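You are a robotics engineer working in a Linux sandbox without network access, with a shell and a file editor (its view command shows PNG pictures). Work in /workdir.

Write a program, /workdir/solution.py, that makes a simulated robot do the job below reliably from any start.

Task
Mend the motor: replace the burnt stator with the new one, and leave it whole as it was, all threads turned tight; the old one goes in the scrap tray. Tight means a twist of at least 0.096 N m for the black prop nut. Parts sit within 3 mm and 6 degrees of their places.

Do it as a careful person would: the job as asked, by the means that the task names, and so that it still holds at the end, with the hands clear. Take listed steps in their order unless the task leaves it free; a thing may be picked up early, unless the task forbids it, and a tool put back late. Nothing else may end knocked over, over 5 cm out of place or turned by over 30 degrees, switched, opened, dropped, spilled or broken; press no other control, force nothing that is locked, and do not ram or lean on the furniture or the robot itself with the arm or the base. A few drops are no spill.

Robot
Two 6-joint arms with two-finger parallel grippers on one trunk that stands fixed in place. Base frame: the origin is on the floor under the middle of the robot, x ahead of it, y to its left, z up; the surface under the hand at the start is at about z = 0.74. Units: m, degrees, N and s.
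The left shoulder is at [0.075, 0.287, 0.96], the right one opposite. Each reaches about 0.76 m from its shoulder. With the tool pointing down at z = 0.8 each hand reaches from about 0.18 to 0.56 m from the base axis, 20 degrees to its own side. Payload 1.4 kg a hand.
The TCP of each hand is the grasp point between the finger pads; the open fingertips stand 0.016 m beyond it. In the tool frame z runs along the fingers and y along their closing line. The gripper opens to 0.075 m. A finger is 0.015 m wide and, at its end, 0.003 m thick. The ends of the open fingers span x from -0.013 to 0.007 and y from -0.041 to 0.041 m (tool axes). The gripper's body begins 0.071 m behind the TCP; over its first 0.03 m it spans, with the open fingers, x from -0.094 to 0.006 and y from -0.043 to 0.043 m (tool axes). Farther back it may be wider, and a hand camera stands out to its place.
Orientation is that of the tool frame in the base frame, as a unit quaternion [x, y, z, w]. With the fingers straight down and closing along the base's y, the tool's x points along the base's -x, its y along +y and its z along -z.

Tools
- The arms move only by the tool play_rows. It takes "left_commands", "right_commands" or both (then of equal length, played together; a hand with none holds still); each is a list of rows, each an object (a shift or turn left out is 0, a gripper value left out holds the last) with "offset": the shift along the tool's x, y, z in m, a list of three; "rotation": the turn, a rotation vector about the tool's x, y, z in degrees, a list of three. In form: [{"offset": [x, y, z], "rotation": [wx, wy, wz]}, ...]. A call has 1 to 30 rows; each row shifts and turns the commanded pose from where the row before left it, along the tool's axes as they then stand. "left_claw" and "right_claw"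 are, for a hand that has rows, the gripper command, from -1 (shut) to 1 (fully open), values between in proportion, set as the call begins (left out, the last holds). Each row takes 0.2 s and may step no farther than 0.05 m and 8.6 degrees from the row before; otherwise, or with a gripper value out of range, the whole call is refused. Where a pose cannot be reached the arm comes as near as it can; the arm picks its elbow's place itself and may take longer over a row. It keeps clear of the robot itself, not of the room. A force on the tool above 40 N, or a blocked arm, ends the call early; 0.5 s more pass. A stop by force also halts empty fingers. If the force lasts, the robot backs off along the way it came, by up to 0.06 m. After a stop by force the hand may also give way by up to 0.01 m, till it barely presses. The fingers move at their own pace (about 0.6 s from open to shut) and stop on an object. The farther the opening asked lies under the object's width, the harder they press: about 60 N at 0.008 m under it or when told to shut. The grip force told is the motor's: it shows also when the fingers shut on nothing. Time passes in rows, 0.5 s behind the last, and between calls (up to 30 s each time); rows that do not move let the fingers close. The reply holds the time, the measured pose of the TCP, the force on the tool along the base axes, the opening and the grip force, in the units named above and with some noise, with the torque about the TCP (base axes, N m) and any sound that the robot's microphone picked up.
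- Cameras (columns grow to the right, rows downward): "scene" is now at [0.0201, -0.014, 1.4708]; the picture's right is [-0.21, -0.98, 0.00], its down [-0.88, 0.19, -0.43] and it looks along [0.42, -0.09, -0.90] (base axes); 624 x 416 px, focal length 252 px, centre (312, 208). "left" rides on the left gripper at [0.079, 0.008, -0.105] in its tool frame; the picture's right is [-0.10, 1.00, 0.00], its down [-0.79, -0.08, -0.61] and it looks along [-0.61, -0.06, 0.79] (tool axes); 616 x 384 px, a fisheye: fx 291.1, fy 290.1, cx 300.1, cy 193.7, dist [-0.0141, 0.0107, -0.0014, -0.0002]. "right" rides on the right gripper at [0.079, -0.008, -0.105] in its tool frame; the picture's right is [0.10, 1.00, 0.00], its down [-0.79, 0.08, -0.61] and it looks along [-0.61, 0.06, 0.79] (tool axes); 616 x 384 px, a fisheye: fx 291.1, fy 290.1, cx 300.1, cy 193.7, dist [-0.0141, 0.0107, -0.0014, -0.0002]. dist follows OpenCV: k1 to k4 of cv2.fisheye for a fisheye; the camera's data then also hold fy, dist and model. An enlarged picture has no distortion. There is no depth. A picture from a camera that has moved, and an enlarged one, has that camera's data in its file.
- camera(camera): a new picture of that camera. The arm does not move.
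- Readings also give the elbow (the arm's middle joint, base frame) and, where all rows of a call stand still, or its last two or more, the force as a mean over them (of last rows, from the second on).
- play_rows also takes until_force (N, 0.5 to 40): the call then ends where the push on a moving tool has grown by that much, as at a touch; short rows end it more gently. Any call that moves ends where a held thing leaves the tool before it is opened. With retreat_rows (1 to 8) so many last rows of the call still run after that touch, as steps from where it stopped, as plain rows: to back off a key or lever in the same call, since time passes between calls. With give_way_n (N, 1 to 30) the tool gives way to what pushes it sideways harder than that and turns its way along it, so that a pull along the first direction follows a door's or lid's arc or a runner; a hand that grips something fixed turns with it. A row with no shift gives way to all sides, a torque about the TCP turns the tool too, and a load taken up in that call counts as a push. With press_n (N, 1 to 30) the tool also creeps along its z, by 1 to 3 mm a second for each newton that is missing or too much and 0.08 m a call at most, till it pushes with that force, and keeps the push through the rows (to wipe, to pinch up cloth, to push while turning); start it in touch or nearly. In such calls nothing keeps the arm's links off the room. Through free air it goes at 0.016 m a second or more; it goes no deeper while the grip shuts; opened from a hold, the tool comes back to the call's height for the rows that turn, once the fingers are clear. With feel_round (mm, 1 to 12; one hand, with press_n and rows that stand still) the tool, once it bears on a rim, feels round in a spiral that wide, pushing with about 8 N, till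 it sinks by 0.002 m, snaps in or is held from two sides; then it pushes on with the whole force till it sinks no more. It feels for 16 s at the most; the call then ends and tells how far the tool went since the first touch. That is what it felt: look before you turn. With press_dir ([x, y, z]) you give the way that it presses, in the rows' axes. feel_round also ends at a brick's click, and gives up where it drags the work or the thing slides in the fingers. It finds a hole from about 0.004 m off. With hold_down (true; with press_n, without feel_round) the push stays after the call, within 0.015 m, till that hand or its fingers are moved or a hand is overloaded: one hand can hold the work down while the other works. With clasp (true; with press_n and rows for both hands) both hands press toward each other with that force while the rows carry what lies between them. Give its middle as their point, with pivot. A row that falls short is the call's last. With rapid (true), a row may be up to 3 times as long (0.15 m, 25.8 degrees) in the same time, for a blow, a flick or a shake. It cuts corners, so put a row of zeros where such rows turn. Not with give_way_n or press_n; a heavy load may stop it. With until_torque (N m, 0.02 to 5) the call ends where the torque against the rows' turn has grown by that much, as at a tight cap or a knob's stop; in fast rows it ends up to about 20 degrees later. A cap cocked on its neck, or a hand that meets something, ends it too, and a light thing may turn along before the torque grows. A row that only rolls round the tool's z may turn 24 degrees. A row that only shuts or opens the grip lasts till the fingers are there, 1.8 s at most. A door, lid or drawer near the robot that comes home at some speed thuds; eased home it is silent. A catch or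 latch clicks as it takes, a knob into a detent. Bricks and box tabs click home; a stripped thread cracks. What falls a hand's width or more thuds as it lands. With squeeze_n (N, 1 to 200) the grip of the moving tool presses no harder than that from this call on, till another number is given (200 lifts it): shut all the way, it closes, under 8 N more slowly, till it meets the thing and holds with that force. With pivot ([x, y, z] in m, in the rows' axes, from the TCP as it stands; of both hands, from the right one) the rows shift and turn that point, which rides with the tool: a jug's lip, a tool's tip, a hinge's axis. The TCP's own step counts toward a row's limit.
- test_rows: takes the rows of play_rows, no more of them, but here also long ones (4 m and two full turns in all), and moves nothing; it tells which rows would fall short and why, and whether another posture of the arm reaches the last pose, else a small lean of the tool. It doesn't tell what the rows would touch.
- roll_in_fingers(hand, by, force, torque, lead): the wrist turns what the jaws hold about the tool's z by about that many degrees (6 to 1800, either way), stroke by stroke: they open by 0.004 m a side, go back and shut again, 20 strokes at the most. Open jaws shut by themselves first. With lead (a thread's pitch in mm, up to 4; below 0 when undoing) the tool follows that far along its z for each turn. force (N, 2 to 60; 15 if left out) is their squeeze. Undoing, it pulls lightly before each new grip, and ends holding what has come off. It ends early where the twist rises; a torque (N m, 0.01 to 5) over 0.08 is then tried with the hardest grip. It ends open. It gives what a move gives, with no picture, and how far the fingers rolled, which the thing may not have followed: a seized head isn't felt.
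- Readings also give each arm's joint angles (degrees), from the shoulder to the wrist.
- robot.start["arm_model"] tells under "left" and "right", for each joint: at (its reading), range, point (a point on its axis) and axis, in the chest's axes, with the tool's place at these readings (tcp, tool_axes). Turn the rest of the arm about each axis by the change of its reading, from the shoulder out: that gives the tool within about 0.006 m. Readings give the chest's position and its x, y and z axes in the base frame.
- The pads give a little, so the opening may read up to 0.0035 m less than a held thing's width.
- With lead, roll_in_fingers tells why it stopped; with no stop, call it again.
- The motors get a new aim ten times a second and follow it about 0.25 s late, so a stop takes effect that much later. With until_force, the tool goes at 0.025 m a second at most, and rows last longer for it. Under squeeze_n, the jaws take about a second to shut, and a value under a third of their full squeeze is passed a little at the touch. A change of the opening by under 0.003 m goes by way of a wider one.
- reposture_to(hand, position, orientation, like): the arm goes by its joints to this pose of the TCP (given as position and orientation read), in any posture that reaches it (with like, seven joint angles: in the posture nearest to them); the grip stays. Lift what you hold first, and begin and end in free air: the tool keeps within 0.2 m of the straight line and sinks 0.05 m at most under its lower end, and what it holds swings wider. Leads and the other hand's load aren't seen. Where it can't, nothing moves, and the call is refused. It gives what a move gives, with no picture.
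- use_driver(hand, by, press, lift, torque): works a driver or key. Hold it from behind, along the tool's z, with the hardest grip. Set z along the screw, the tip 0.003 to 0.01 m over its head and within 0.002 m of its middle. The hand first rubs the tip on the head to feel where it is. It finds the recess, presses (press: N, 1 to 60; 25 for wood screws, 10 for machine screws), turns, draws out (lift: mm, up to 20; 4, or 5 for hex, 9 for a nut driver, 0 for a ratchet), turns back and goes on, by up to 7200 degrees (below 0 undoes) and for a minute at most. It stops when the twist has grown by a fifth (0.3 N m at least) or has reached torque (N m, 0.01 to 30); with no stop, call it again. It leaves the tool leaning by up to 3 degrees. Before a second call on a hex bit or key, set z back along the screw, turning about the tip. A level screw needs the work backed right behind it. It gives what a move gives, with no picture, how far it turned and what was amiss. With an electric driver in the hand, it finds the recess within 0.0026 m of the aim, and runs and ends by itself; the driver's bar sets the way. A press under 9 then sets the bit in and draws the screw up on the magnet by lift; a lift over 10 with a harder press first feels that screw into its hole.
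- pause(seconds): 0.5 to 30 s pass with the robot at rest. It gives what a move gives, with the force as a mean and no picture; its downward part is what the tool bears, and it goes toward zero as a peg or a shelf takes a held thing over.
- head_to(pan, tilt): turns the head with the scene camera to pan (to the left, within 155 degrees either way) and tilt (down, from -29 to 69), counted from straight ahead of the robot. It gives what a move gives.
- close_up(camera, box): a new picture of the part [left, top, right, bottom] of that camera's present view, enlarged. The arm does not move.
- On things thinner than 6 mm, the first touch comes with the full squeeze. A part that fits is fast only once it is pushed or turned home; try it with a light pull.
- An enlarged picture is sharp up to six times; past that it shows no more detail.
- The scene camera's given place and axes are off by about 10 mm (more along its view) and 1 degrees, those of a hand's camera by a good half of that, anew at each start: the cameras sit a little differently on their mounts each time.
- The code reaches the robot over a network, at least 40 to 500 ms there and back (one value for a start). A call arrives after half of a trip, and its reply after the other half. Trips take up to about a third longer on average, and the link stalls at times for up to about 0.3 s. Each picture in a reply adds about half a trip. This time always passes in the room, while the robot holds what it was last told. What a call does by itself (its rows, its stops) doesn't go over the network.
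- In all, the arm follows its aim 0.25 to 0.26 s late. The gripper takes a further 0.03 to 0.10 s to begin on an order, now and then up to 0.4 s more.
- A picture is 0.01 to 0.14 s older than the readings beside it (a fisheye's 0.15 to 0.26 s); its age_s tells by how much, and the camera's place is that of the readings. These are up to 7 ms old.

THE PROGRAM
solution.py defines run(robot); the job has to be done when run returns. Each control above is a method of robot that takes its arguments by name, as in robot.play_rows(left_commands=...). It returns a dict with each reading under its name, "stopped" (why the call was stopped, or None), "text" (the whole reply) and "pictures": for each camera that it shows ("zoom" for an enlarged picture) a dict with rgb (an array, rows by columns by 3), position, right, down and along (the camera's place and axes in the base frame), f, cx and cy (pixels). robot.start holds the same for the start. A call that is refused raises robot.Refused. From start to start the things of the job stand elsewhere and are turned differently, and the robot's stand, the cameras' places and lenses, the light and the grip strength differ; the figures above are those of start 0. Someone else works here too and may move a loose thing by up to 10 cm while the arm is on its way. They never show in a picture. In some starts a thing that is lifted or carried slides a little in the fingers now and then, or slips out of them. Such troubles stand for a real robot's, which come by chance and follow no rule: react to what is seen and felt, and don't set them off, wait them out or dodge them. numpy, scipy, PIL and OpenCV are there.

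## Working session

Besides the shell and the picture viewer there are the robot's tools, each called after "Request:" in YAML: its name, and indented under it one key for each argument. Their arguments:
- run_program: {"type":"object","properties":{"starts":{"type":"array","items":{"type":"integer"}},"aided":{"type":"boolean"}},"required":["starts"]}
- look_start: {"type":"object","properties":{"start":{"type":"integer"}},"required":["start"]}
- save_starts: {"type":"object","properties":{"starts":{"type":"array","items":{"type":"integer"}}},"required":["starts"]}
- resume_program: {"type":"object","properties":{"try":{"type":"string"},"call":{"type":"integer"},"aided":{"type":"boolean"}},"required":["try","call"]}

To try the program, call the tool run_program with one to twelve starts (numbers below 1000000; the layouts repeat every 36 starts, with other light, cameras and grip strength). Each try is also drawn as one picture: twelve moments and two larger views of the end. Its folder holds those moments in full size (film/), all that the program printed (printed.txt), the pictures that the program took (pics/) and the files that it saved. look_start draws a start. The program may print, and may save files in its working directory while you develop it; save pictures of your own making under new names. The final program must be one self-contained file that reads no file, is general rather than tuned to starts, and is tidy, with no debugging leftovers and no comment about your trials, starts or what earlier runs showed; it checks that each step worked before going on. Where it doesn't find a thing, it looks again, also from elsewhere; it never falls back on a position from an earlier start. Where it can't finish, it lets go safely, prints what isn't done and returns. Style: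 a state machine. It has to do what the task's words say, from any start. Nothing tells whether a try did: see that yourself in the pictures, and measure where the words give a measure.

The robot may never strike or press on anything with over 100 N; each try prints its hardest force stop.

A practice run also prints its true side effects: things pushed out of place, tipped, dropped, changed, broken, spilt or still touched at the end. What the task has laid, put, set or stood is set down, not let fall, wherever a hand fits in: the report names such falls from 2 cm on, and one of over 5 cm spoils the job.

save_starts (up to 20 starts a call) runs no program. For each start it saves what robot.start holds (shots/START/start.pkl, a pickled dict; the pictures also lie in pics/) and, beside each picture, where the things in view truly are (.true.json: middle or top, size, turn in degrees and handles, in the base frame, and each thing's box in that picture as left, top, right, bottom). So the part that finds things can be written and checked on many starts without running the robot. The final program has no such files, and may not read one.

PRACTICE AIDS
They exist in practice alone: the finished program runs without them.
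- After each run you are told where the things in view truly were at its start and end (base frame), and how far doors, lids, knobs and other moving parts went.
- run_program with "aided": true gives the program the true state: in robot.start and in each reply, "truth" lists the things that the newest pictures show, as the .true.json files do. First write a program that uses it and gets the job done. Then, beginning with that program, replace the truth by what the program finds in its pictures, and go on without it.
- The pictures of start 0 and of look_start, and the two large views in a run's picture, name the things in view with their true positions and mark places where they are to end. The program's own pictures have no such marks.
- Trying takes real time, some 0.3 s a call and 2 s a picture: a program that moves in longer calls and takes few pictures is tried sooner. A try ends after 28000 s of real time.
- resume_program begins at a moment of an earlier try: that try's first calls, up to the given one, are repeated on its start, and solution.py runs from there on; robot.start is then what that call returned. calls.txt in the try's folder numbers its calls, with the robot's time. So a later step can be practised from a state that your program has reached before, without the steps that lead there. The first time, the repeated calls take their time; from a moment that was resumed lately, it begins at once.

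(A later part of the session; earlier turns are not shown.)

```bash
cd /workdir/runs/038_start35; cat printed.txt | head -40; grep -nE 'STATE|TROUBLE|recognise|MOVE|likely' log.txt | awk '/no longer/{f=1} f' | head -120; cat ../../dev/sm.sh; cat ../../dev/devlog.py
```

```text
pick_up: the burnt stator is no longer in the fingers
look_at_shaft: the burnt stator doesn't show where it was
pick_up: the burnt stator doesn't lie the way it seemed to
pick_up: the burnt stator doesn't show where it was
pick_up: the burnt stator doesn't show where it was
pick_up: the burnt stator doesn't show where it was
pick_up: the burnt stator doesn't show where it was
pick_up: the burnt stator doesn't show where it was
456:[275] TROUBLE the burnt stator is no longer in the fingers
457:[275] STATE recover burnt stator cpu 20
459:[276] STATE look_at_shaft burnt stator cpu 20
462:[278] recognise burnt stator q0.47 c1.00 [ 420.8 -181.4  787. ] d [ 0.  -0.1  1. ] yaw 17.8 tilt 0.0
463:[278] TROUBLE the burnt stator doesn't show where it was
464:[278] STATE recover burnt stator cpu 23
465:[278] STATE survey burnt stator cpu 23
468:[280] likely burnt stator [ 0.215 -0.055] 0 0.42
469:[280] recognise burnt stator q0.60 c0.64 [208.2 -63.5 739.3] d [-6.8 -8.5 -0.7] yaw 0.1 tilt 0.1
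470:[280] recognise burnt stator q0.65 c0.84 [199.5 -56.  751.2] d [-8.  -1.  -6.3] yaw -89.4 tilt 89.7
471:[280] recognise burnt stator q0.64 c0.62 [199.2 -67.7 755. ] d [ -8.8 -10.2  -2.5] yaw 45.8 tilt 89.7
472:[280] recognise burnt stator q0.71 c0.50 [197.  -72.7 754.6] d [-12.3 -12.9  -2.9] yaw -137.3 tilt 90.2
473:[280] recognise burnt stator q0.69 c0.64 [208.  -66.4 756.5] d [-3.2 -4.9 -1. ] yaw -140.5 tilt 90.1
474:[280] recognise burnt stator q0.62 c0.89 [215.2 -54.3 757.3] d [ 1.5  8.1 -0.2] yaw -10.2 tilt 90.1
475:[280] recognise burnt stator q0.63 c0.89 [217.1 -57.7 756.9] d [ 0.8  4.7 -0.6] yaw 9.6 tilt 90.1
476:[280] recognise burnt stator q0.58 c0.59 [213.6 -72.3 757.7] d [ -5.2 -10.8   0.2] yaw 30.3 tilt 90.0
477:[280] recognise burnt stator q0.33 c0.31 [231.9 -62.6 763.2] d [11.1 -2.7  5.7] yaw 50.5 tilt 89.9
478:[280] recognise burnt stator q0.51 c0.78 [211.7 -65.2 754.3] d [-10.4  -7.7  -3.2] yaw 69.4 tilt 90.0
479:[280] recognise burnt stator q0.58 c0.87 [212.9 -51.5 753. ] d [-9.6  3.5 -4.5] yaw 70.6 tilt 90.2
480:[280] recognise burnt stator q0.52 c0.84 [214.9 -51.7 752.2] d [-7.1  0.8 -5.3] yaw 108.8 tilt 90.5
481:[280] recognise burnt stator q0.53 c0.68 [210.3 -55.8 754. ] d [-10.5  -5.6  -3.5] yaw 130.8 tilt 89.8
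482:[280] recognise burnt stator q0.54 c0.85 [217.2 -41.8 755.3] d [-1.5  6.7 -2.2] yaw 151.2 tilt 89.7
483:[280] recognise burnt stator q0.59 c0.75 [216.7 -45.5 758.3] d [0.4 2.1 0.8] yaw -1.4 tilt 90.2
484:[280] recognise burnt stator q0.58 c0.84 [213.4 -44.8 757.3] d [-0.3  2.8 -0.2] yaw 11.6 tilt 90.0
485:[280] recognise burnt stator q0.58 c0.64 [224.5 -40.5 760.9] d [13.2  8.   3.4] yaw -125.2 tilt 89.9
486:[280] recognise burnt stator q0.29 c0.09 [217.  -63.4 764.5] d [  7.7 -13.2   7. ] yaw -128.5 tilt 89.6
487:[280] recognise burnt stator q0.60 c0.89 [199.7 -53.5 754.8] d [-8.2 -1.1 -2.7] yaw 69.5 tilt 90.0
488:[280] likely burnt stator [0.3375 0.075 ] 0 0.41
489:[280] recognise burnt stator q0.69 c0.73 [334.1  61.1 738.1] d [ -3.4 -13.9  -1.9] yaw 7.4 tilt 0.0
490:[280] recognise burnt stator q0.70 c0.80 [323.9  61.8 752.2] d [ -6.1 -13.2  -5.3] yaw -65.2 tilt 89.9
491:[280] recognise burnt stator q0.68 c0.77 [323.5  57.9 749.2] d [ -7.  -14.5  -8.3] yaw -80.4 tilt 90.1
492:[280] recognise burnt stator q0.70 c0.73 [329.1  61.1 755.3] d [-2.6 -9.  -2.2] yaw -173.8 tilt 90.3
493:[280] recognise burnt stator q0.66 c0.69 [326.9  51.1 749.6] d [ -6.8 -17.4  -7.9] yaw -25.7 tilt 89.9
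494:[280] recognise burnt stator q0.74 c0.97 [326.3  60.8 751. ] d [-9.9 -6.8 -6.5] yaw 12.0 tilt 89.9
495:[280] recognise burnt stator q0.77 c1.00 [324.5  61.7 751. ] d [-14.3  -5.9  -6.5] yaw 9.6 tilt 90.1
496:[280] recognise burnt stator q0.66 c0.82 [338.6  56.8 754.8] d [ -2.7 -11.7  -2.7] yaw 29.4 tilt 90.3
497:[280] recognise burnt stator q0.26 c0.08 [355.3  55.8 766.1] d [ 12.1 -14.4   8.6] yaw -58.5 tilt 90.1
498:[280] recognise burnt stator q0.44 c0.32 [349.9  57.6 762.9] d [  5.4 -14.9   5.4] yaw 130.8 tilt 89.9
499:[280] recognise burnt stator q0.65 c0.78 [339.   61.4 751.7] d [ -6.  -13.6  -5.8] yaw -44.5 tilt 90.4
500:[280] recognise burnt stator q0.69 c0.92 [332.2  64.  745.4] d [-12.3 -13.5 -12.1] yaw -176.8 tilt 89.7
501:[280] recognise burnt stator q0.67 c0.78 [334.5  64.9 749.9] d [ -8.8 -15.   -7.6] yaw 134.8 tilt 88.7
502:[280] recognise burnt stator q0.66 c0.69 [334.5  64.1 749.6] d [ -6.8 -17.4  -7.9] yaw -22.0 tilt 90.2
503:[280] recognise burnt stator q0.74 c0.97 [328.9  75.6 751. ] d [-10.   -6.8  -6.5] yaw 13.2 tilt 90.1
504:[280] recognise burnt stator q0.75 c0.88 [324.6  65.2 750.6] d [-11.6 -17.2  -6.9] yaw 3.9 tilt 89.8
505:[280] recognise burnt stator q0.53 c0.63 [339.9  75.3 759.9] d [ 6.1 -6.2  2.4] yaw -153.1 tilt 90.0
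506:[280] recognise burnt stator q0.28 c0.08 [344.6  66.1 766.4] d [ 12.8 -13.7   8.9] yaw -38.0 tilt 89.8
507:[280] recognise burnt stator q0.78 c0.99 [319.5  65.2 748. ] d [-11.  -12.4  -9.5] yaw -110.4 tilt 90.0
508:[280] likely burnt stator [0.3625 0.0925] 0 0.4
509:[280] recognise burnt stator q0.57 c0.77 [352.6  80.6 736.3] d [ -9.9 -11.9  -3.7] yaw -14.2 tilt 0.1
510:[280] recognise burnt stator q0.37 c0.54 [350.9  79.8 753.8] d [ -4.1 -12.7  -3.7] yaw 129.8 tilt 90.2
511:[280] recognise burnt stator q0.50 c0.77 [344.   77.4 745.9] d [-11.5 -12.5 -11.6] yaw 103.3 tilt 89.9
512:[280] recognise burnt stator q0.61 c0.72 [344.7  73.4 745.9] d [-12.1 -14.3 -11.6] yaw 86.9 tilt 89.8
513:[280] recognise burnt stator q0.39 c0.25 [364.9  71.5 757.1] d [  6.2 -14.5  -0.4] yaw -29.1 tilt 89.7
514:[280] recognise burnt stator q0.43 c0.56 [356.7  72.1 752.4] d [ -4.5 -13.   -5.1] yaw -11.1 tilt 90.3
515:[280] recognise burnt stator q0.41 c0.66 [358.8  74.6 753.3] d [ -5.  -10.5  -4.2] yaw 10.9 tilt 89.7
516:[280] recognise burnt stator q0.47 c0.49 [374.4  87.2 762.2] d [8.2 1.2 4.7] yaw 30.3 tilt 90.0
517:[280] recognise burnt stator q0.27 c0.06 [380.3  81.2 766.7] d [12.1 -6.5  9.2] yaw -27.1 tilt 90.2
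518:[280] recognise burnt stator q0.42 c0.31 [376.6  84.6 764.2] d [ 7.1 -5.3  6.7] yaw -156.8 tilt 89.6
519:[280] recognise burnt stator q0.36 c0.54 [365.7  79.9 754. ] d [ -4.3 -12.6  -3.5] yaw -140.1 tilt 89.7
520:[280] recognise burnt stator q0.38 c0.74 [365.   91.3 753. ] d [-4.5 -3.8 -4.5] yaw 107.8 tilt 90.0
521:[280] recognise burnt stator q0.44 c0.77 [360.3  93.6 755.9] d [-8.  -3.8 -1.6] yaw 132.6 tilt 89.3
522:[280] recognise burnt stator q0.51 c0.60 [359.   83.8 747.8] d [ -7.2 -15.2  -9.7] yaw 152.2 tilt 89.3
523:[280] recognise burnt stator q0.45 c0.60 [358.5  87.6 750.6] d [ -5.3 -12.3  -6.9] yaw 171.9 tilt 89.6
524:[280] recognise burnt stator q0.44 c0.58 [357.8  89.6 753.5] d [ -3.4 -10.3  -4. ] yaw 99.2 tilt 90.2
525:[280] recognise burnt stator q0.51 c0.47 [359.5  90.7 757.2] d [ 0.8 -8.3 -0.3] yaw -145.1 tilt 89.9
526:[280] recognise burnt stator q0.25 c0.21 [364.1  89.3 762.8] d [ 7.4 -8.   5.3] yaw -129.4 tilt 89.8
527:[280] recognise burnt stator q0.45 c0.32 [362.   89.  763.6] d [ 6.6 -6.1  6.1] yaw -110.9 tilt 90.2
528:[280] recognise burnt stator q0.65 c0.06 [468.   31.3 732.7] d [-31.2   3.5 -11.3] yaw 37.2 tilt 0.4
529:[280] recognise burnt stator q0.58 c0.00 [513.9  39.2 787.4] d [20.  16.7 25.9] yaw 134.6 tilt 90.0
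530:[280] recognise burnt stator q0.42 c0.11 [513.1  -9.3 771.9] d [ 17.1 -30.3  10.4] yaw -28.1 tilt 90.6
531:[280] recognise burnt stator q0.55 c0.04 [463.7  21.6 741.9] d [-34.8   1.3 -19.6] yaw -5.6 tilt 90.0
532:[280] recognise burnt stator q0.44 c0.00 [522.7  31.4 778.9] d [21.6 10.9 17.4] yaw 173.9 tilt 89.6
533:[280] recognise burnt stator q0.54 c0.00 [475.9   7.9 745.6] d [-27.6 -13.7 -15.9] yaw 35.0 tilt 89.9
534:[280] recognise burnt stator q0.49 c0.00 [480.1  -4.3 745.7] d [-25.3 -27.7 -15.8] yaw 57.2 tilt 89.3
535:[280] recognise burnt stator q0.52 c0.11 [528.3  24.  785.4] d [21.9 -1.8 23.9] yaw -119.9 tilt 89.8
536:[280] recognise burnt stator q0.62 c0.11 [530.7  24.4 786.5] d [24. -4. 25.] yaw -93.6 tilt 89.8
537:[280] recognise burnt stator q0.67 c0.10 [529.1  31.6 787. ] d [23.   0.7 25.5] yaw 115.2 tilt 89.8
538:[280] recognise burnt stator q0.62 c0.00 [524.   50.9 786.2] d [19.4 17.9 24.7] yaw 173.2 tilt 89.8
539:[280] recognise burnt stator q0.49 c0.10 [523.5  13.6 778.5] d [ 21. -21.  17.] yaw 157.4 tilt 88.9
540:[280] recognise burnt stator q0.56 c0.11 [526.6  31.6 782.3] d [26.6 -3.6 20.8] yaw 173.9 tilt 90.0
541:[280] recognise burnt stator q0.42 c0.00 [525.4  43.5 782.5] d [28.1  8.5 21. ] yaw -165.9 tilt 90.4
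542:[280] recognise burnt stator q0.40 c0.20 [471.9  62.2 746.1] d [-23.1  28.2 -15.4] yaw -145.2 tilt 89.9
543:[280] recognise burnt stator q0.41 c0.13 [509.2  -3.2 785.1] d [ 16.1 -35.4  23.6] yaw -125.7 tilt 90.1
544:[280] recognise burnt stator q0.53 c0.11 [514.9  28.5 785.4] d [22.9 -1.3 23.9] yaw 72.8 tilt 90.0
545:[280] recognise burnt stator q0.59 c0.12 [516.1  23.  786.7] d [24.3 -4.2 25.2] yaw -84.6 tilt 90.0
546:[280] recognise burnt stator q0.61 c0.11 [512.5  16.8 781.9] d [20.1 -7.9 20.4] yaw 112.3 tilt 90.0
547:[280] recognise burnt stator q0.63 c0.68 [ 423.5 -193.6  764. ] d [32.9 24.   8. ] yaw 17.9 tilt 0.3
548:[280] recognise burnt stator q0.44 c0.13 [ 362.7 -234.3  764.6] d [-20.8 -14.3  -8.9] yaw 29.1 tilt 89.5
549:[280] recognise burnt stator q0.81 c0.82 [ 407.7 -193.9  783.9] d [23.  28.4 10.4] yaw -56.7 tilt 90.0
550:[280] recognise burnt stator q0.73 c0.78 [ 412.4 -200.2  783.4] d [25.8 23.8  9.9] yaw -150.7 tilt 90.1
551:[280] recognise burnt stator q0.75 c0.76 [ 418.9 -201.1  781.4] d [29.8 23.9  7.9] yaw -72.9 tilt 90.3
552:[280] recognise burnt stator q0.29 c0.09 [ 376.4 -233.8  771. ] d [-15.3  -8.8  -2.5] yaw 8.9 tilt 89.7
553:[280] recognise burnt stator q0.34 c0.09 [ 378.5 -233.2  769.3] d [-15.6  -9.   -4.2] yaw 29.4 tilt 89.5
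554:[280] recognise burnt stator q0.71 c0.71 [ 427.7 -195.7  786.5] d [31.6 27.  13. ] yaw 49.0 tilt 89.8
555:[280] recognise burnt stator q0.66 c0.81 [ 418.4 -187.   779.6] d [20.8 33.4  6.1] yaw 70.5 tilt 89.3
556:[280] recognise burnt stator q0.69 c0.71 [ 418.6 -189.3  784. ] d [20.6 28.6 10.5] yaw 90.2 tilt 89.5
557:[280] recognise burnt stator q0.43 c0.13 [ 377.1 -229.7  764.5] d [-20.6 -14.4  -9. ] yaw 23.9 tilt 90.5
558:[280] recognise burnt stator q0.78 c0.78 [ 421.2 -187.5  787.4] d [24.7 25.5 13.9] yaw 128.3 tilt 89.9
559:[280] recognise burnt stator q0.73 c0.76 [ 420.1 -187.4  782.7] d [25.6 23.9  9.2] yaw 171.0 tilt 89.8
560:[280] recognise burnt stator q0.86 c0.80 [ 427.1 -187.2  784.4] d [35.  23.1 10.9] yaw 169.1 tilt 89.7
561:[280] recognise burnt stator q0.54 c0.34 [ 419.  -197.2  786. ] d [29.5 13.  12.5] yaw -171.8 tilt 90.1
562:[280] recognise burnt stator q0.72 c0.76 [ 419.6 -184.1  783.1] d [32.6 27.   9.6] yaw -152.6 tilt 90.2
563:[280] recognise burnt stator q0.75 c0.68 [ 416.2 -187.   788.4] d [31.2 25.6 14.9] yaw -131.2 tilt 89.9
564:[280] recognise burnt stator q0.69 c0.70 [ 403.8 -185.5  780.4] d [20.1 29.3  6.9] yaw -111.6 tilt 90.0
565:[280] recognise burnt stator q0.78 c0.72 [ 403.8 -188.7  784.4] d [20.7 28.7 10.9] yaw -92.7 tilt 90.2
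566:[280] STATE choose burnt stator cpu 31
567:[280] MOVE burnt stator right cost 13.28 lean -38 tip 90>8 yaws [-102, 45] goal [ 0.4243 -0.3007  0.7424] 45
568:[280] STATE pick_up burnt stator cpu 42
570:[282] recognise burnt stator q0.71 c0.68 [ 418.4 -187.7  754.5] d [-13.3   9.8  -1.5] yaw -114.9 tilt 0.6
571:[282] recognise burnt stator q0.52 c0.68 [ 422.  -182.7  772.2] d [-11.3   7.5  -1.3] yaw 165.5 tilt 90.9
572:[282] recognise burnt stator q0.60 c0.66 [ 419.  -180.6  776.4] d [-11.6   9.4   2.9] yaw -173.5 tilt 90.7
573:[282] recognise burnt stator q0.56 c0.58 [ 414.9 -176.7  775. ] d [-13.3  14.2   1.5] yaw -151.5 tilt 90.0
574:[282] recognise burnt stator q0.48 c0.56 [ 413.3 -179.6  782.3] d [-12.9  12.8   8.8] yaw -133.4 tilt 90.2
575:[282] recognise burnt stator q0.58 c0.56 [ 409.3 -180.6  783. ] d [-15.4  14.1   9.5] yaw -108.0 tilt 89.3
576:[282] recognise burnt stator q0.50 c0.56 [ 407.4 -182.7  781.4] d [-16.9  14.5   7.9] yaw -90.2 tilt 89.5
577:[282] recognise burnt stator q0.48 c0.51 [ 409.  -183.9  776.3] d [-15.6  16.    2.8] yaw -75.3 tilt 90.7
578:[282] recognise burnt stator q0.61 c0.57 [ 406.4 -188.6  776. ] d [-19.4  13.6   2.5] yaw -51.8 tilt 90.3
579:[282] recognise burnt stator q0.57 c0.63 [ 417.9 -194.3  756.8] d [ -9.9   9.5 -16.7] yaw -163.7 tilt 93.0
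580:[282] recognise burnt stator q0.57 c0.66 [ 418.6 -197.1  770.5] d [-11.6   7.7  -3. ] yaw -6.0 tilt 88.9
581:[282] recognise burnt stator q0.55 c0.60 [ 421.1 -192.5  777.9] d [-11.7  12.4   4.4] yaw 173.0 tilt 88.9
# brief summary of a run's log
for r in "$@"; do echo "== $r"; grep -E "MOVE|TROUBLE|MISS|SLID|twists|standoff|floor|seat " /workdir/runs/$r/log.txt | sed -E 's/ goal .*//; s/ cost / c/; s/ lean / L/; s/ yaws //; s/stopped in row.*passed its limit/force/; s/\(the readings.*//' | awk '/MOVE|TROUBLE/{printf "\n%s;",$0;next}{$1="";printf "%s;",$0}'; echo; done

import pickle, os, time
np.set_printoptions(precision=4,suppress=True,linewidth=200)
_N=[0,0]
_LOG=open('log.txt','w',buffering=1)
def log(*a): print('[%d]'%_N[0],*a,file=_LOG)
_STD=('t:','left_','right_','chest','head pan',"right joints allow","left joints allow")
def log_call(arm,control,arguments,reply):
    extra=[l for l in reply['text'].split('\n') if not l.startswith(_STD)]
    a={k:(round(v,3) if isinstance(v,float) else v) for k,v in arguments.items() if 'commands' not in k and k!='hand'}
    n=len(arguments.get(arm.side+'_commands',[]))
    print(' .%d'%_N[0],arm.side[0],n,a or '','t',reply['t'],'p',((arm.tool@PAD)[:3,3]*1000).round(1),'lag',((arm.read-arm.aim)[:3,3]*1000).round(1),np.degrees(turn_vector(arm.read[:3,:3]@arm.aim[:3,:3].T)).round(1),'F',arm.reading('mean force'),'Tz',arm.reading('wrist_torque')[2],'w',round(arm.width*1000,1),arm.reading('gripper_force'),' | '.join(extra),file=_LOG)
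_SPY=[]
class Spy:
    def __init__(s,robot): s._r=robot; s.start=robot.start; s.Refused=robot.Refused; s.truth={}; _SPY.append(s); s.note(robot.start)
    def note(s,r):
        for t in r.get('truth') or []:
            if 'centre' in t and 'arm' not in t['name'] and t['centre'][1]>-.45:
                o=s.truth.get(t['name']); s.truth[t['name']]=t
                if o is None or any(o[k]!=t[k] for k in('centre','yaw','tilt')): log('      TRUTH',t['name'],t['centre'][:2],t['foot_top_z'],'yaw',t['yaw'],'tilt',t['tilt'])
    def __getattr__(s,n):
        def f(**k):
            r=getattr(s._r,n)(**k); _N[0]+=1; s.note(r)
            return r
        return f
def dump(tag,x):
    os.makedirs('dbg',exist_ok=True); pickle.dump(x,open('dbg/%03d_%s.pkl'%(_N[0],tag),'wb'))
def show(view,tag):
    im=view.rgb.astype('u1')
    if hasattr(view,'last'):
        uv,e,met=view.last[:3]
        for q,m in zip(uv,met): cv2.circle(im,tuple(np.round(np.clip(q,-999,1999)*16).astype(int)),12,(0,255,0) if m else (255,0,255),-1,cv2.LINE_AA,4)
    os.makedirs('dbg',exist_ok=True)
    cv2.imwrite('dbg/%03d_%s.jpg'%(_N[0],tag.replace(' ','_')),im[...,::-1])
def dev_truth():
    s=_SPY[0]
    if s.truth: s.camera(camera='scene')
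DEV_TROUBLES=1
RESUME=None
import io
class _P(pickle.Pickler):
    def persistent_id(s,o):
        if isinstance(o,Spy): return 'robot'
        if isinstance(o,type) and globals().get(o.__name__) is o and o.__name__ in('Job','Arm','Bench','Thing','View','Piece','Move','Place'): return o.__name__
def dev_keep(job,state):
    job.dev_state=state.__name__; job.arms[0].readings.pop('pictures',None); os.makedirs('st',exist_ok=True)
    with open('st/%04d.pkl'%_N[0],'wb') as f: _P(f).dump(job)
def dev_load(f,robot):
    class U(pickle.Unpickler):
        def persistent_load(s,n): return robot if n=='robot' else globals()[n]
    return U(open(f,'rb')).load()
def dev_resume(robot):
    job=dev_load('/workdir/runs/%s/st/%04d.pkl'%RESUME,robot); _N[0]=RESUME[1]; job.run()
def dev_case(view,name,guesses,reach,slack,frame):
    with open('cases.pkl','ab') as f: pickle.dump((_N[0],name,view.camera,view.green,cv2.imencode('.png',view.hidden)[1],guesses,reach,slack,frame),f)
```

```bash
cd /workdir/runs/038_start78; cat printed.txt | head -40; grep -nE 'STATE|TROUBLE|MOVE|likely|floor' log.txt | awk '/no longer/{f=1} f' | head -120
```

```text
put_on: the prop nut is no longer in the fingers
pick_up: the prop nut doesn't lie the way it seemed to
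pick_up: the fingers shut to 0.0 mm, which is not the prop nut's width
pick_up: the prop nut doesn't lie the way it seemed to
pick_up: the prop nut doesn't lie the way it seemed to
pick_up: the prop nut doesn't lie the way it seemed to
pick_up: the prop nut doesn't show where it was
pick_up: the prop nut doesn't show where it was
957:[590] TROUBLE the prop nut is no longer in the fingers
958:[590] STATE recover prop nut cpu 40
960:[591] STATE survey prop nut cpu 40
963:[593] likely prop nut [ 0.2075 -0.1425] 0 0.49
984:[593] likely prop nut [ 0.39   -0.0775] 0 0.39
1005:[593] STATE choose prop nut cpu 42
1006:[593] MOVE prop nut right cost 15.38 lean -0 tip 90>90 yaws [-40, 90] goal [ 0.325 -0.171  0.752] 90
1007:[593] STATE pick_up prop nut cpu 50
1029:[595] TROUBLE the prop nut doesn't lie the way it seemed to
1030:[595] STATE recover prop nut cpu 51
1031:[595] STATE survey prop nut cpu 51
1034:[597] STATE choose prop nut cpu 52
1035:[597] MOVE prop nut right cost 2.80 lean 43 tip 180>98 yaws [20, 105] goal [ 0.3335 -0.2493  0.7536] -160
1036:[597] STATE pick_up prop nut cpu 76
1065:[606] floor -0.9
1077:[614] TROUBLE the fingers shut to 0.0 mm, which is not the prop nut's width
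1078:[614] STATE recover prop nut cpu 78
1080:[615] STATE survey prop nut cpu 78
1083:[617] likely spinner [ 0.4325 -0.0475] 0 0.99
1085:[617] likely prop nut [ 0.4125 -0.065 ] 0 0.67
1106:[617] STATE choose prop nut cpu 79
1107:[617] MOVE prop nut right cost 0.35 lean -0 yaws [49, -84] goal [ 0.4861 -0.2237  0.835 ] 6
1108:[617] STATE pick_up prop nut cpu 79
1130:[619] TROUBLE the prop nut doesn't lie the way it seemed to
1131:[619] STATE recover prop nut cpu 81
1132:[619] STATE survey prop nut cpu 81
1135:[621] likely prop nut [ 0.4125 -0.065 ] 0 0.65
1156:[621] STATE choose prop nut cpu 82
1157:[621] MOVE prop nut right cost 0.71 lean 15 yaws [34, 81] goal [ 0.4861 -0.2237  0.835 ] 6
1158:[621] STATE pick_up prop nut cpu 82
1180:[623] TROUBLE the prop nut doesn't lie the way it seemed to
1181:[623] STATE recover prop nut cpu 84
1182:[623] STATE survey prop nut cpu 84
1185:[625] likely prop nut [ 0.4125 -0.065 ] 0 0.69
1206:[625] STATE choose prop nut cpu 85
1207:[625] MOVE prop nut right cost 16.53 lean -0 tip 90>90 yaws [-40, 90] goal [ 0.315  -0.1785  0.752 ] 90
1208:[625] STATE pick_up prop nut cpu 92
1230:[627] TROUBLE the prop nut doesn't lie the way it seemed to
1231:[627] STATE recover prop nut cpu 94
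1232:[627] STATE survey prop nut cpu 94
1235:[629] STATE choose prop nut cpu 94
1236:[629] MOVE prop nut right cost 2.68 lean 43 tip 180>98 yaws [50, -90] goal [ 0.325  -0.2309  0.7536] 0
1237:[629] STATE pick_up prop nut cpu 121
1266:[638] floor -0.6
1284:[650] STATE lay_down prop nut cpu 123
1299:[658] floor 8.1
1323:[661] STATE survey prop nut cpu 125
1326:[663] likely prop nut [ 0.2075 -0.1425] 0 0.5
1347:[663] likely prop nut [ 0.3175 -0.235 ] 0 0.43
1368:[663] STATE choose prop nut cpu 127
1369:[663] MOVE prop nut right cost 2.04 lean -38 tip 90>8 yaws [-100, 0] goal [ 0.4467 -0.125   0.7417] 0
1370:[663] STATE pick_up prop nut cpu 136
1392:[665] TROUBLE the prop nut doesn't show where it was
1393:[665] STATE recover prop nut cpu 137
1394:[665] STATE survey prop nut cpu 137
1397:[667] likely prop nut [ 0.2075 -0.1425] 0 0.49
1418:[667] likely prop nut [ 0.3175 -0.235 ] 0 0.43
1439:[667] STATE choose prop nut cpu 139
1440:[667] MOVE prop nut right cost 2.74 lean -38 tip 90>8 yaws [-100, 0] goal [ 0.4467 -0.125   0.7417] 0
1441:[667] STATE pick_up prop nut cpu 147
1463:[669] TROUBLE the prop nut doesn't show where it was
```

```bash
cd /workdir/runs/038_start35; sed -n 425,467p log.txt | cut -c1-220; ls dbg | awk '$0>="265" && $0<="281"'; cd /workdir/dev; cat m.py
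```

```text
 .255 r 3  t 439.5 p [ 306.  -242.5  749.4] lag [-1.   0.1  0.6] [ 0.3  0.1 -0.4] F [-0.41, 0.63, 2.42] Tz -0.04 w 40.7 58.9 
 .256 r 3  t 440.8 p [ 305.7 -242.   748.9] lag [-1.3  0.6  2.1] [ 0.3  0.2 -0.3] F [-0.13, 0.81, 10.68] Tz 0.01 w 40.7 58.5 
 .257 r 3  t 442.0 p [ 305.8 -242.2  749.4] lag [-1.3  0.4  0.5] [ 0.3  0.2 -0.3] F [0.73, 0.63, 7.96] Tz 0.03 w 40.7 58.9 
[257] floor -0.3
[258]       TRUTH motor bell [0.289, -0.245] [0.74, 0.762] yaw -166.0 tilt 0
 .258 r 1 {'right_claw': 0.512} t 443.0 p [ 305.9 -242.   748.9] lag [-1.2  0.6  0. ] [ 0.3  0.2 -0.3] F [-0.66, 0.14, 2.4] Tz -0.01 w 57.0 0.1 
 .259 r 7  t 445.1 p [ 307.8 -242.1  785.9] lag [0.7 0.5 0. ] [ 0.3 -0.  -0.2] F [0.45, 0.24, -1.06] Tz -0.03 w 57.0 0.1 
[260] recognise bell q0.90 c0.57 [ 306.4 -242.3  740.4] d [-0.  -0.2  0.8] yaw 14.7 tilt 0.6
[260] STATE survey bell cpu 19
 .261 r 15  t 449.4 p [ 237.1 -400.9 1008.8] lag [-0.8 -0.4 -0.7] [-0.4 -0.  -0.4] F [-1.0, 0.33, -1.03] Tz -0.02 w 57.0 0.0 
[262] mat shares {'motor': 0.0, 'scrap': 0.0, 'spinn': 0.3, 'new s': 0.23, 'colla': 0.59, 'prope': 0.3, 'bell': 0.36, 'prop ': 0.64}
[262] STATE choose bell cpu 19
[262] MOVE burnt stator right cost 0.59 lean 15 yaws [18, 44] goal [0.4992 0.0278 0.744 ] 44
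[262] STATE pick_up burnt stator cpu 19
 .263 r 19 {'right_claw': 0.328} t 454.5 p [ 419.3 -180.1  830.7] lag [-1.3  1.2  0.2] [ 0.1  0.4 -0.3] F [-0.25, 0.01, 0.95] Tz -0.04 w 50.0 0.1 
[264] sight q0.94 moved [-0.9 -1.3 -4.9] turn 0.5 twist 5.0
[264] recognise burnt stator q0.96 c1.00 [ 420.8 -181.4  786.1] d [0.  0.  0.1] yaw 18.1 tilt 0.0
 .265 r 4  t 456.4 p [ 420.1 -180.3  814.3] lag [-0.7  1.2  0.7] [-0.2  0.4 -0.1] F [-0.32, -0.02, 0.63] Tz 0.01 w 50.0 0.1 
 .266 r 5  t 458.0 p [ 419.5 -180.9  797.5] lag [-1.2  0.6  0.9] [-0.1  0.3 -0.3] F [-0.06, 0.02, 0.69] Tz -0.02 w 50.0 0.1 
[267] sight q0.94 moved [ 0.3 -0.1  0.3] turn 0.2 twist 4.7
[267] recognise burnt stator q0.95 c1.00 [ 420.8 -181.4  786.1] d [0.1 0.  0.1] yaw 18.1 tilt 0.0
 .268 r 3  t 459.6 p [ 420.5 -181.6  794.7] lag [-1.4  0.5 -0.1] [-0.2  0.1 -0.2] F [-0.6, -0.07, 0.56] Tz -0.02 w 50.0 0.2 
 .269 r 3  t 460.8 p [ 420.7 -181.8  795. ] lag [-1.3  0.1 -0.8] [-0.2  0.  -0.2] F [-0.22, 0.07, 0.06] Tz -0.03 w 50.0 0.1 
 .270 r 2 {'squeeze_n': 200, 'right_claw': -1.0} t 462.0 p [ 421.  -182.1  795. ] lag [-1.  -0.2 -0.8] [-0.1  0.1 -0.3] F [-0.74, -0.21, 0.02] Tz -0.01 w 33.7 58.8 
[271]       TRUTH burnt stator [0.403, -0.187] [0.787, 0.803] yaw -162.0 tilt 0
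 .271 r 3  t 463.2 p [ 421.2 -181.7  796.3] lag [-0.8  0.2 -1.4] [-0.1  0.1 -0.3] F [-0.87, -0.82, -1.14] Tz -0.04 w 33.7 58.8 
 .272 r 3  t 464.4 p [ 421.2 -181.7  796.4] lag [-0.8  0.2 -2.5] [-0.1  0.1 -0.3] F [-1.18, -0.54, -0.77] Tz 0.02 w 33.7 59.0 
[273]       TRUTH burnt stator [0.404, -0.187] [0.789, 0.805] yaw -162.0 tilt 0
 .273 r 3  t 465.6 p [ 421.4 -181.7  798.1] lag [-0.6  0.2 -2. ] [-0.1  0.4 -0.2] F [-0.83, -0.89, -1.09] Tz -0.01 w 33.7 58.9 
[274]       TRUTH burnt stator [0.402, -0.187] [0.796, 0.823] yaw -146.0 tilt 13
 .274 r 17 {'squeeze_n': 200, 'right_claw': -1.0} t 469.7 p [ 422.8 -180.9  875.5] lag [ 0.8  1.1 -3.3] [-0.1  0.1 -0.2] F [0.38, 0.23, -1.42] Tz 0.01 w 0.0 45.3 stopped in row 17 (right hand): the held thing left the to
[275] TROUBLE the burnt stator is no longer in the fingers
[275] STATE recover burnt stator cpu 20
 .276 r 1 {'right_claw': -0.573} t 471.6 p [ 422.7 -180.9  875.3] lag [-0.1  0.  -0.2] [0. 0. 0.] F [0.45, 0.17, 0.12] Tz 0.0 w 15.9 0.0 
[276] STATE look_at_shaft burnt stator cpu 20
 .277 r 11 {'right_claw': 1.0} t 474.4 p [ 315.2 -216.7  929.8] lag [-0.8 -0.8 -0.2] [-0.3 -0.2 -0.4] F [0.07, 0.17, -0.16] Tz 0.01 w 74.7 0.2 
[278] sight q0.74 moved [0.4 1.1 4.6] turn 0.6 twist 4.7
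[278] recognise burnt stator q0.47 c1.00 [ 420.8 -181.4  787. ] d [ 0.  -0.1  1. ] yaw 17.8 tilt 0.0
[278] TROUBLE the burnt stator doesn't show where it was
[278] STATE recover burnt stator cpu 23
[278] STATE survey burnt stator cpu 23
 .279 r 13  t 480.4 p [ 238.6 -400.7 1009. ] lag [ 0.7  0.1 -0.4] [-0.3 -0.1 -0.3] F [-0.99, 0.32, -0.55] Tz -0.03 w 74.7 0.1 
[280] mat shares {'motor': 0.01, 'scrap': 0.0, 'spinn': 0.3, 'new s': 0.25, 'colla': 0.59, 'prope': 0.29, 'bell': 0.37, 'burnt': 0.03, 'prop ': 0.62}
267_burnt_stator.jpg
267_sight.jpg
278_burnt_stator.jpg
278_sight.jpg
280_burnt_stator.jpg
280_chart.pkl
import sys,glob,cv2,os
sys.path.insert(0,'/workdir/dev')
from u import tile
sz=int(sys.argv[1]);fs=[f for a in sys.argv[2:] for f in sorted(glob.glob(a))]
ims=[]
for f in fs:
    im=cv2.imread(f)[...,::-1];im=cv2.resize(im,(sz,sz*im.shape[0]//im.shape[1]),interpolation=cv2.INTER_AREA);cv2.putText(im,os.path.abspath(f).split('start')[-1].replace('/dbg/',' ')[:-4],(4,14),0,.45,(255,255,0),1);ims.append(im)
if os.path.exists('/tmp/m.png'): os.remove('/tmp/m.png')
tile(ims,max(1,1850//sz))
```

```bash
cd /workdir/dev; grep TRUTH ../runs/038_start35/log.txt | grep burnt; python3 m.py 600 '../runs/038_start35/dbg/267_b*' '../runs/038_start35/dbg/278*'
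```

```text
[0]       TRUTH burnt stator [0.403, -0.187] [0.786, 0.802] yaw -162.0 tilt 0
[271]       TRUTH burnt stator [0.403, -0.187] [0.787, 0.803] yaw -162.0 tilt 0
[273]       TRUTH burnt stator [0.404, -0.187] [0.789, 0.805] yaw -162.0 tilt 0
[274]       TRUTH burnt stator [0.402, -0.187] [0.796, 0.823] yaw -146.0 tilt 13
[285]       TRUTH burnt stator [0.404, -0.187] [0.786, 0.802] yaw -145.0 tilt 0
```

View /tmp/m.png

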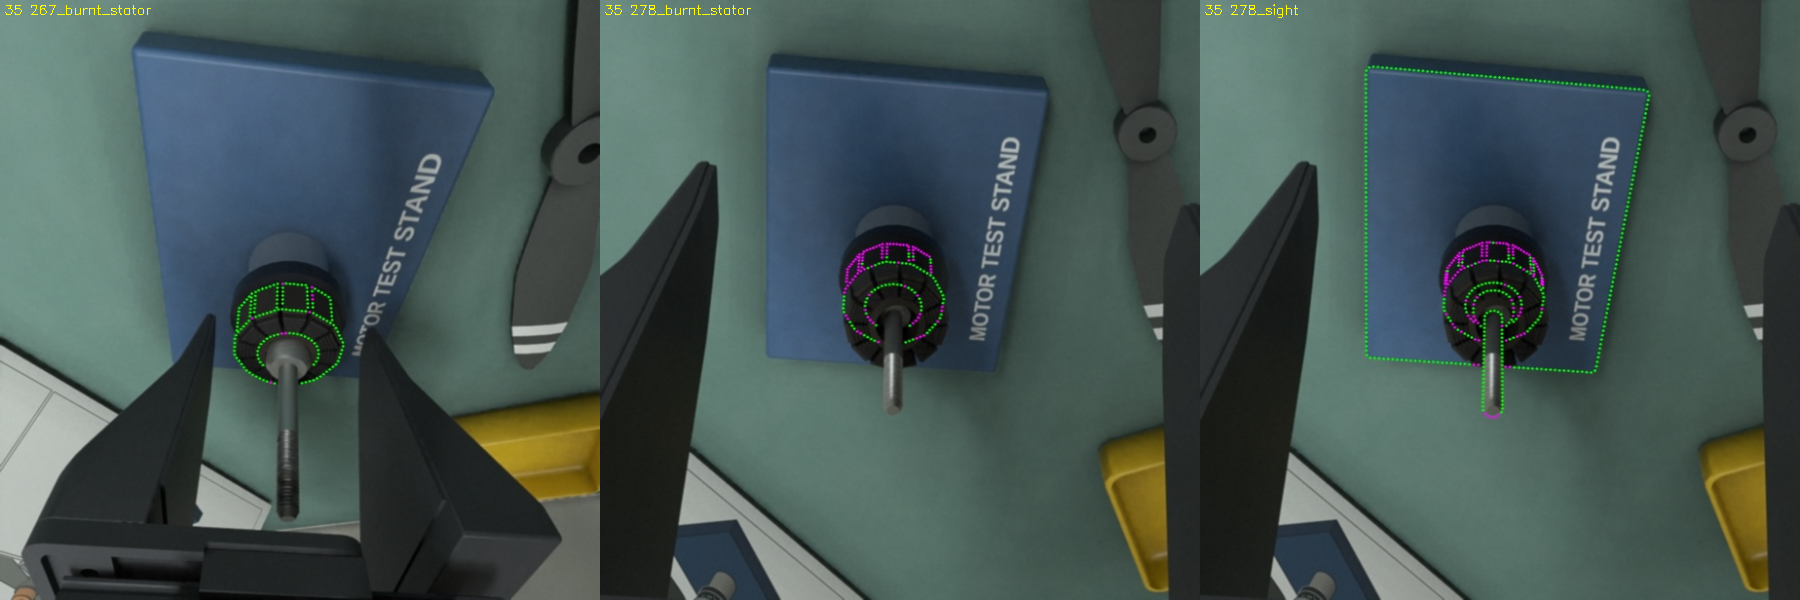

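```bash
cd /workdir/dev; grep TRUTH ../runs/038_start78/log.txt | awk -F'[][]' '$2>=585 || $2==0' | cut -c1-150; grep TRUTH ../runs/038_start78/log.txt | grep -E 'spinner' | tail -2; ls ../runs/038_start78/dbg | awk '$0>="590"' | tr '\n' ' '; python3 m.py 460 '../runs/038_start78/dbg/59[3-9]*.jpg' '../runs/038_start78/dbg/6*.jpg'
```

```text
[0]       TRUTH motor test stand [0.475, -0.212] [0.74, 0.856] yaw -173.0 tilt 0
[0]       TRUTH stator [0.519, 0.037] [0.74, 0.756] yaw -133.0 tilt 0
[0]       TRUTH motor bell [0.475, -0.212] [0.794, 0.816] yaw -173.0 tilt 0
[0]       TRUTH long propeller [0.475, -0.212] [0.816, 0.826] yaw -83.0 tilt 0
[0]       TRUTH orange collar [0.475, -0.212] [0.826, 0.835] yaw -173.0 tilt 0
[0]       TRUTH black prop nut [0.475, -0.212] [0.835, 0.847] yaw -173.0 tilt 0
[0]       TRUTH red spinner [0.475, -0.212] [0.848, 0.868] yaw -173.0 tilt 0
[0]       TRUTH burnt stator [0.475, -0.212] [0.786, 0.802] yaw -173.0 tilt 0
[587]       TRUTH black prop nut [0.338, -0.076] [0.762, 0.774] yaw -154.0 tilt 0
[589]       TRUTH black prop nut [0.385, -0.07] [0.74, 0.752] yaw -33.0 tilt 180
[589]       TRUTH red spinner [0.403, -0.058] [0.74, 0.76] yaw -180.0 tilt 0
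[614]       TRUTH black prop nut [0.405, -0.056] [0.74, 0.752] yaw 35.0 tilt 180
[614]       TRUTH red spinner [0.421, -0.037] [0.74, 0.76] yaw 143.0 tilt 0
[648]       TRUTH black prop nut [0.405, -0.056] [0.74, 0.754] yaw 34.0 tilt 177
[649]       TRUTH black prop nut [0.407, -0.055] [0.763, 0.777] yaw 34.0 tilt 177
[651]       TRUTH black prop nut [0.329, -0.199] [0.868, 0.901] yaw -105.0 tilt 115
[652]       TRUTH black prop nut [0.31, -0.227] [0.796, 0.829] yaw -150.0 tilt 101
[655]       TRUTH black prop nut [0.312, -0.227] [0.757, 0.79] yaw -150.0 tilt 101
[656]       TRUTH black prop nut [0.311, -0.226] [0.737, 0.769] yaw -152.0 tilt 100
[657]       TRUTH black prop nut [0.311, -0.226] [0.737, 0.769] yaw -153.0 tilt 100
[659]       TRUTH black prop nut [0.31, -0.228] [0.737, 0.767] yaw -178.0 tilt 90
[589]       TRUTH red spinner [0.403, -0.058] [0.74, 0.76] yaw -180.0 tilt 0
[614]       TRUTH red spinner [0.421, -0.037] [0.74, 0.76] yaw 143.0 tilt 0
593_chart.pkl 593_prop_nut.jpg 595_prop_nut.jpg 597_chart.pkl 599_prop_nut.jpg 608_prop_nut.jpg 617_chart.pkl 617_prop_nut.jpg 617_spinner.jpg 619_prop_nut.jpg 621_chart.pkl 621_prop_nut.jpg 623_prop_nut.jpg 625_chart.pkl 625_prop_nut.jpg 627_prop_nut.jpg 629_chart.pkl 631_prop_nut.jpg 640_prop_nut.jpg 650_prop_nut.jpg 654_prop_nut.jpg 661_prop_nut.jpg 663_chart.pkl 663_prop_nut.jpg 665_prop_nut.jpg 667_chart.pkl 667_prop_nut.jpg 669_prop_nut.jpg 
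```

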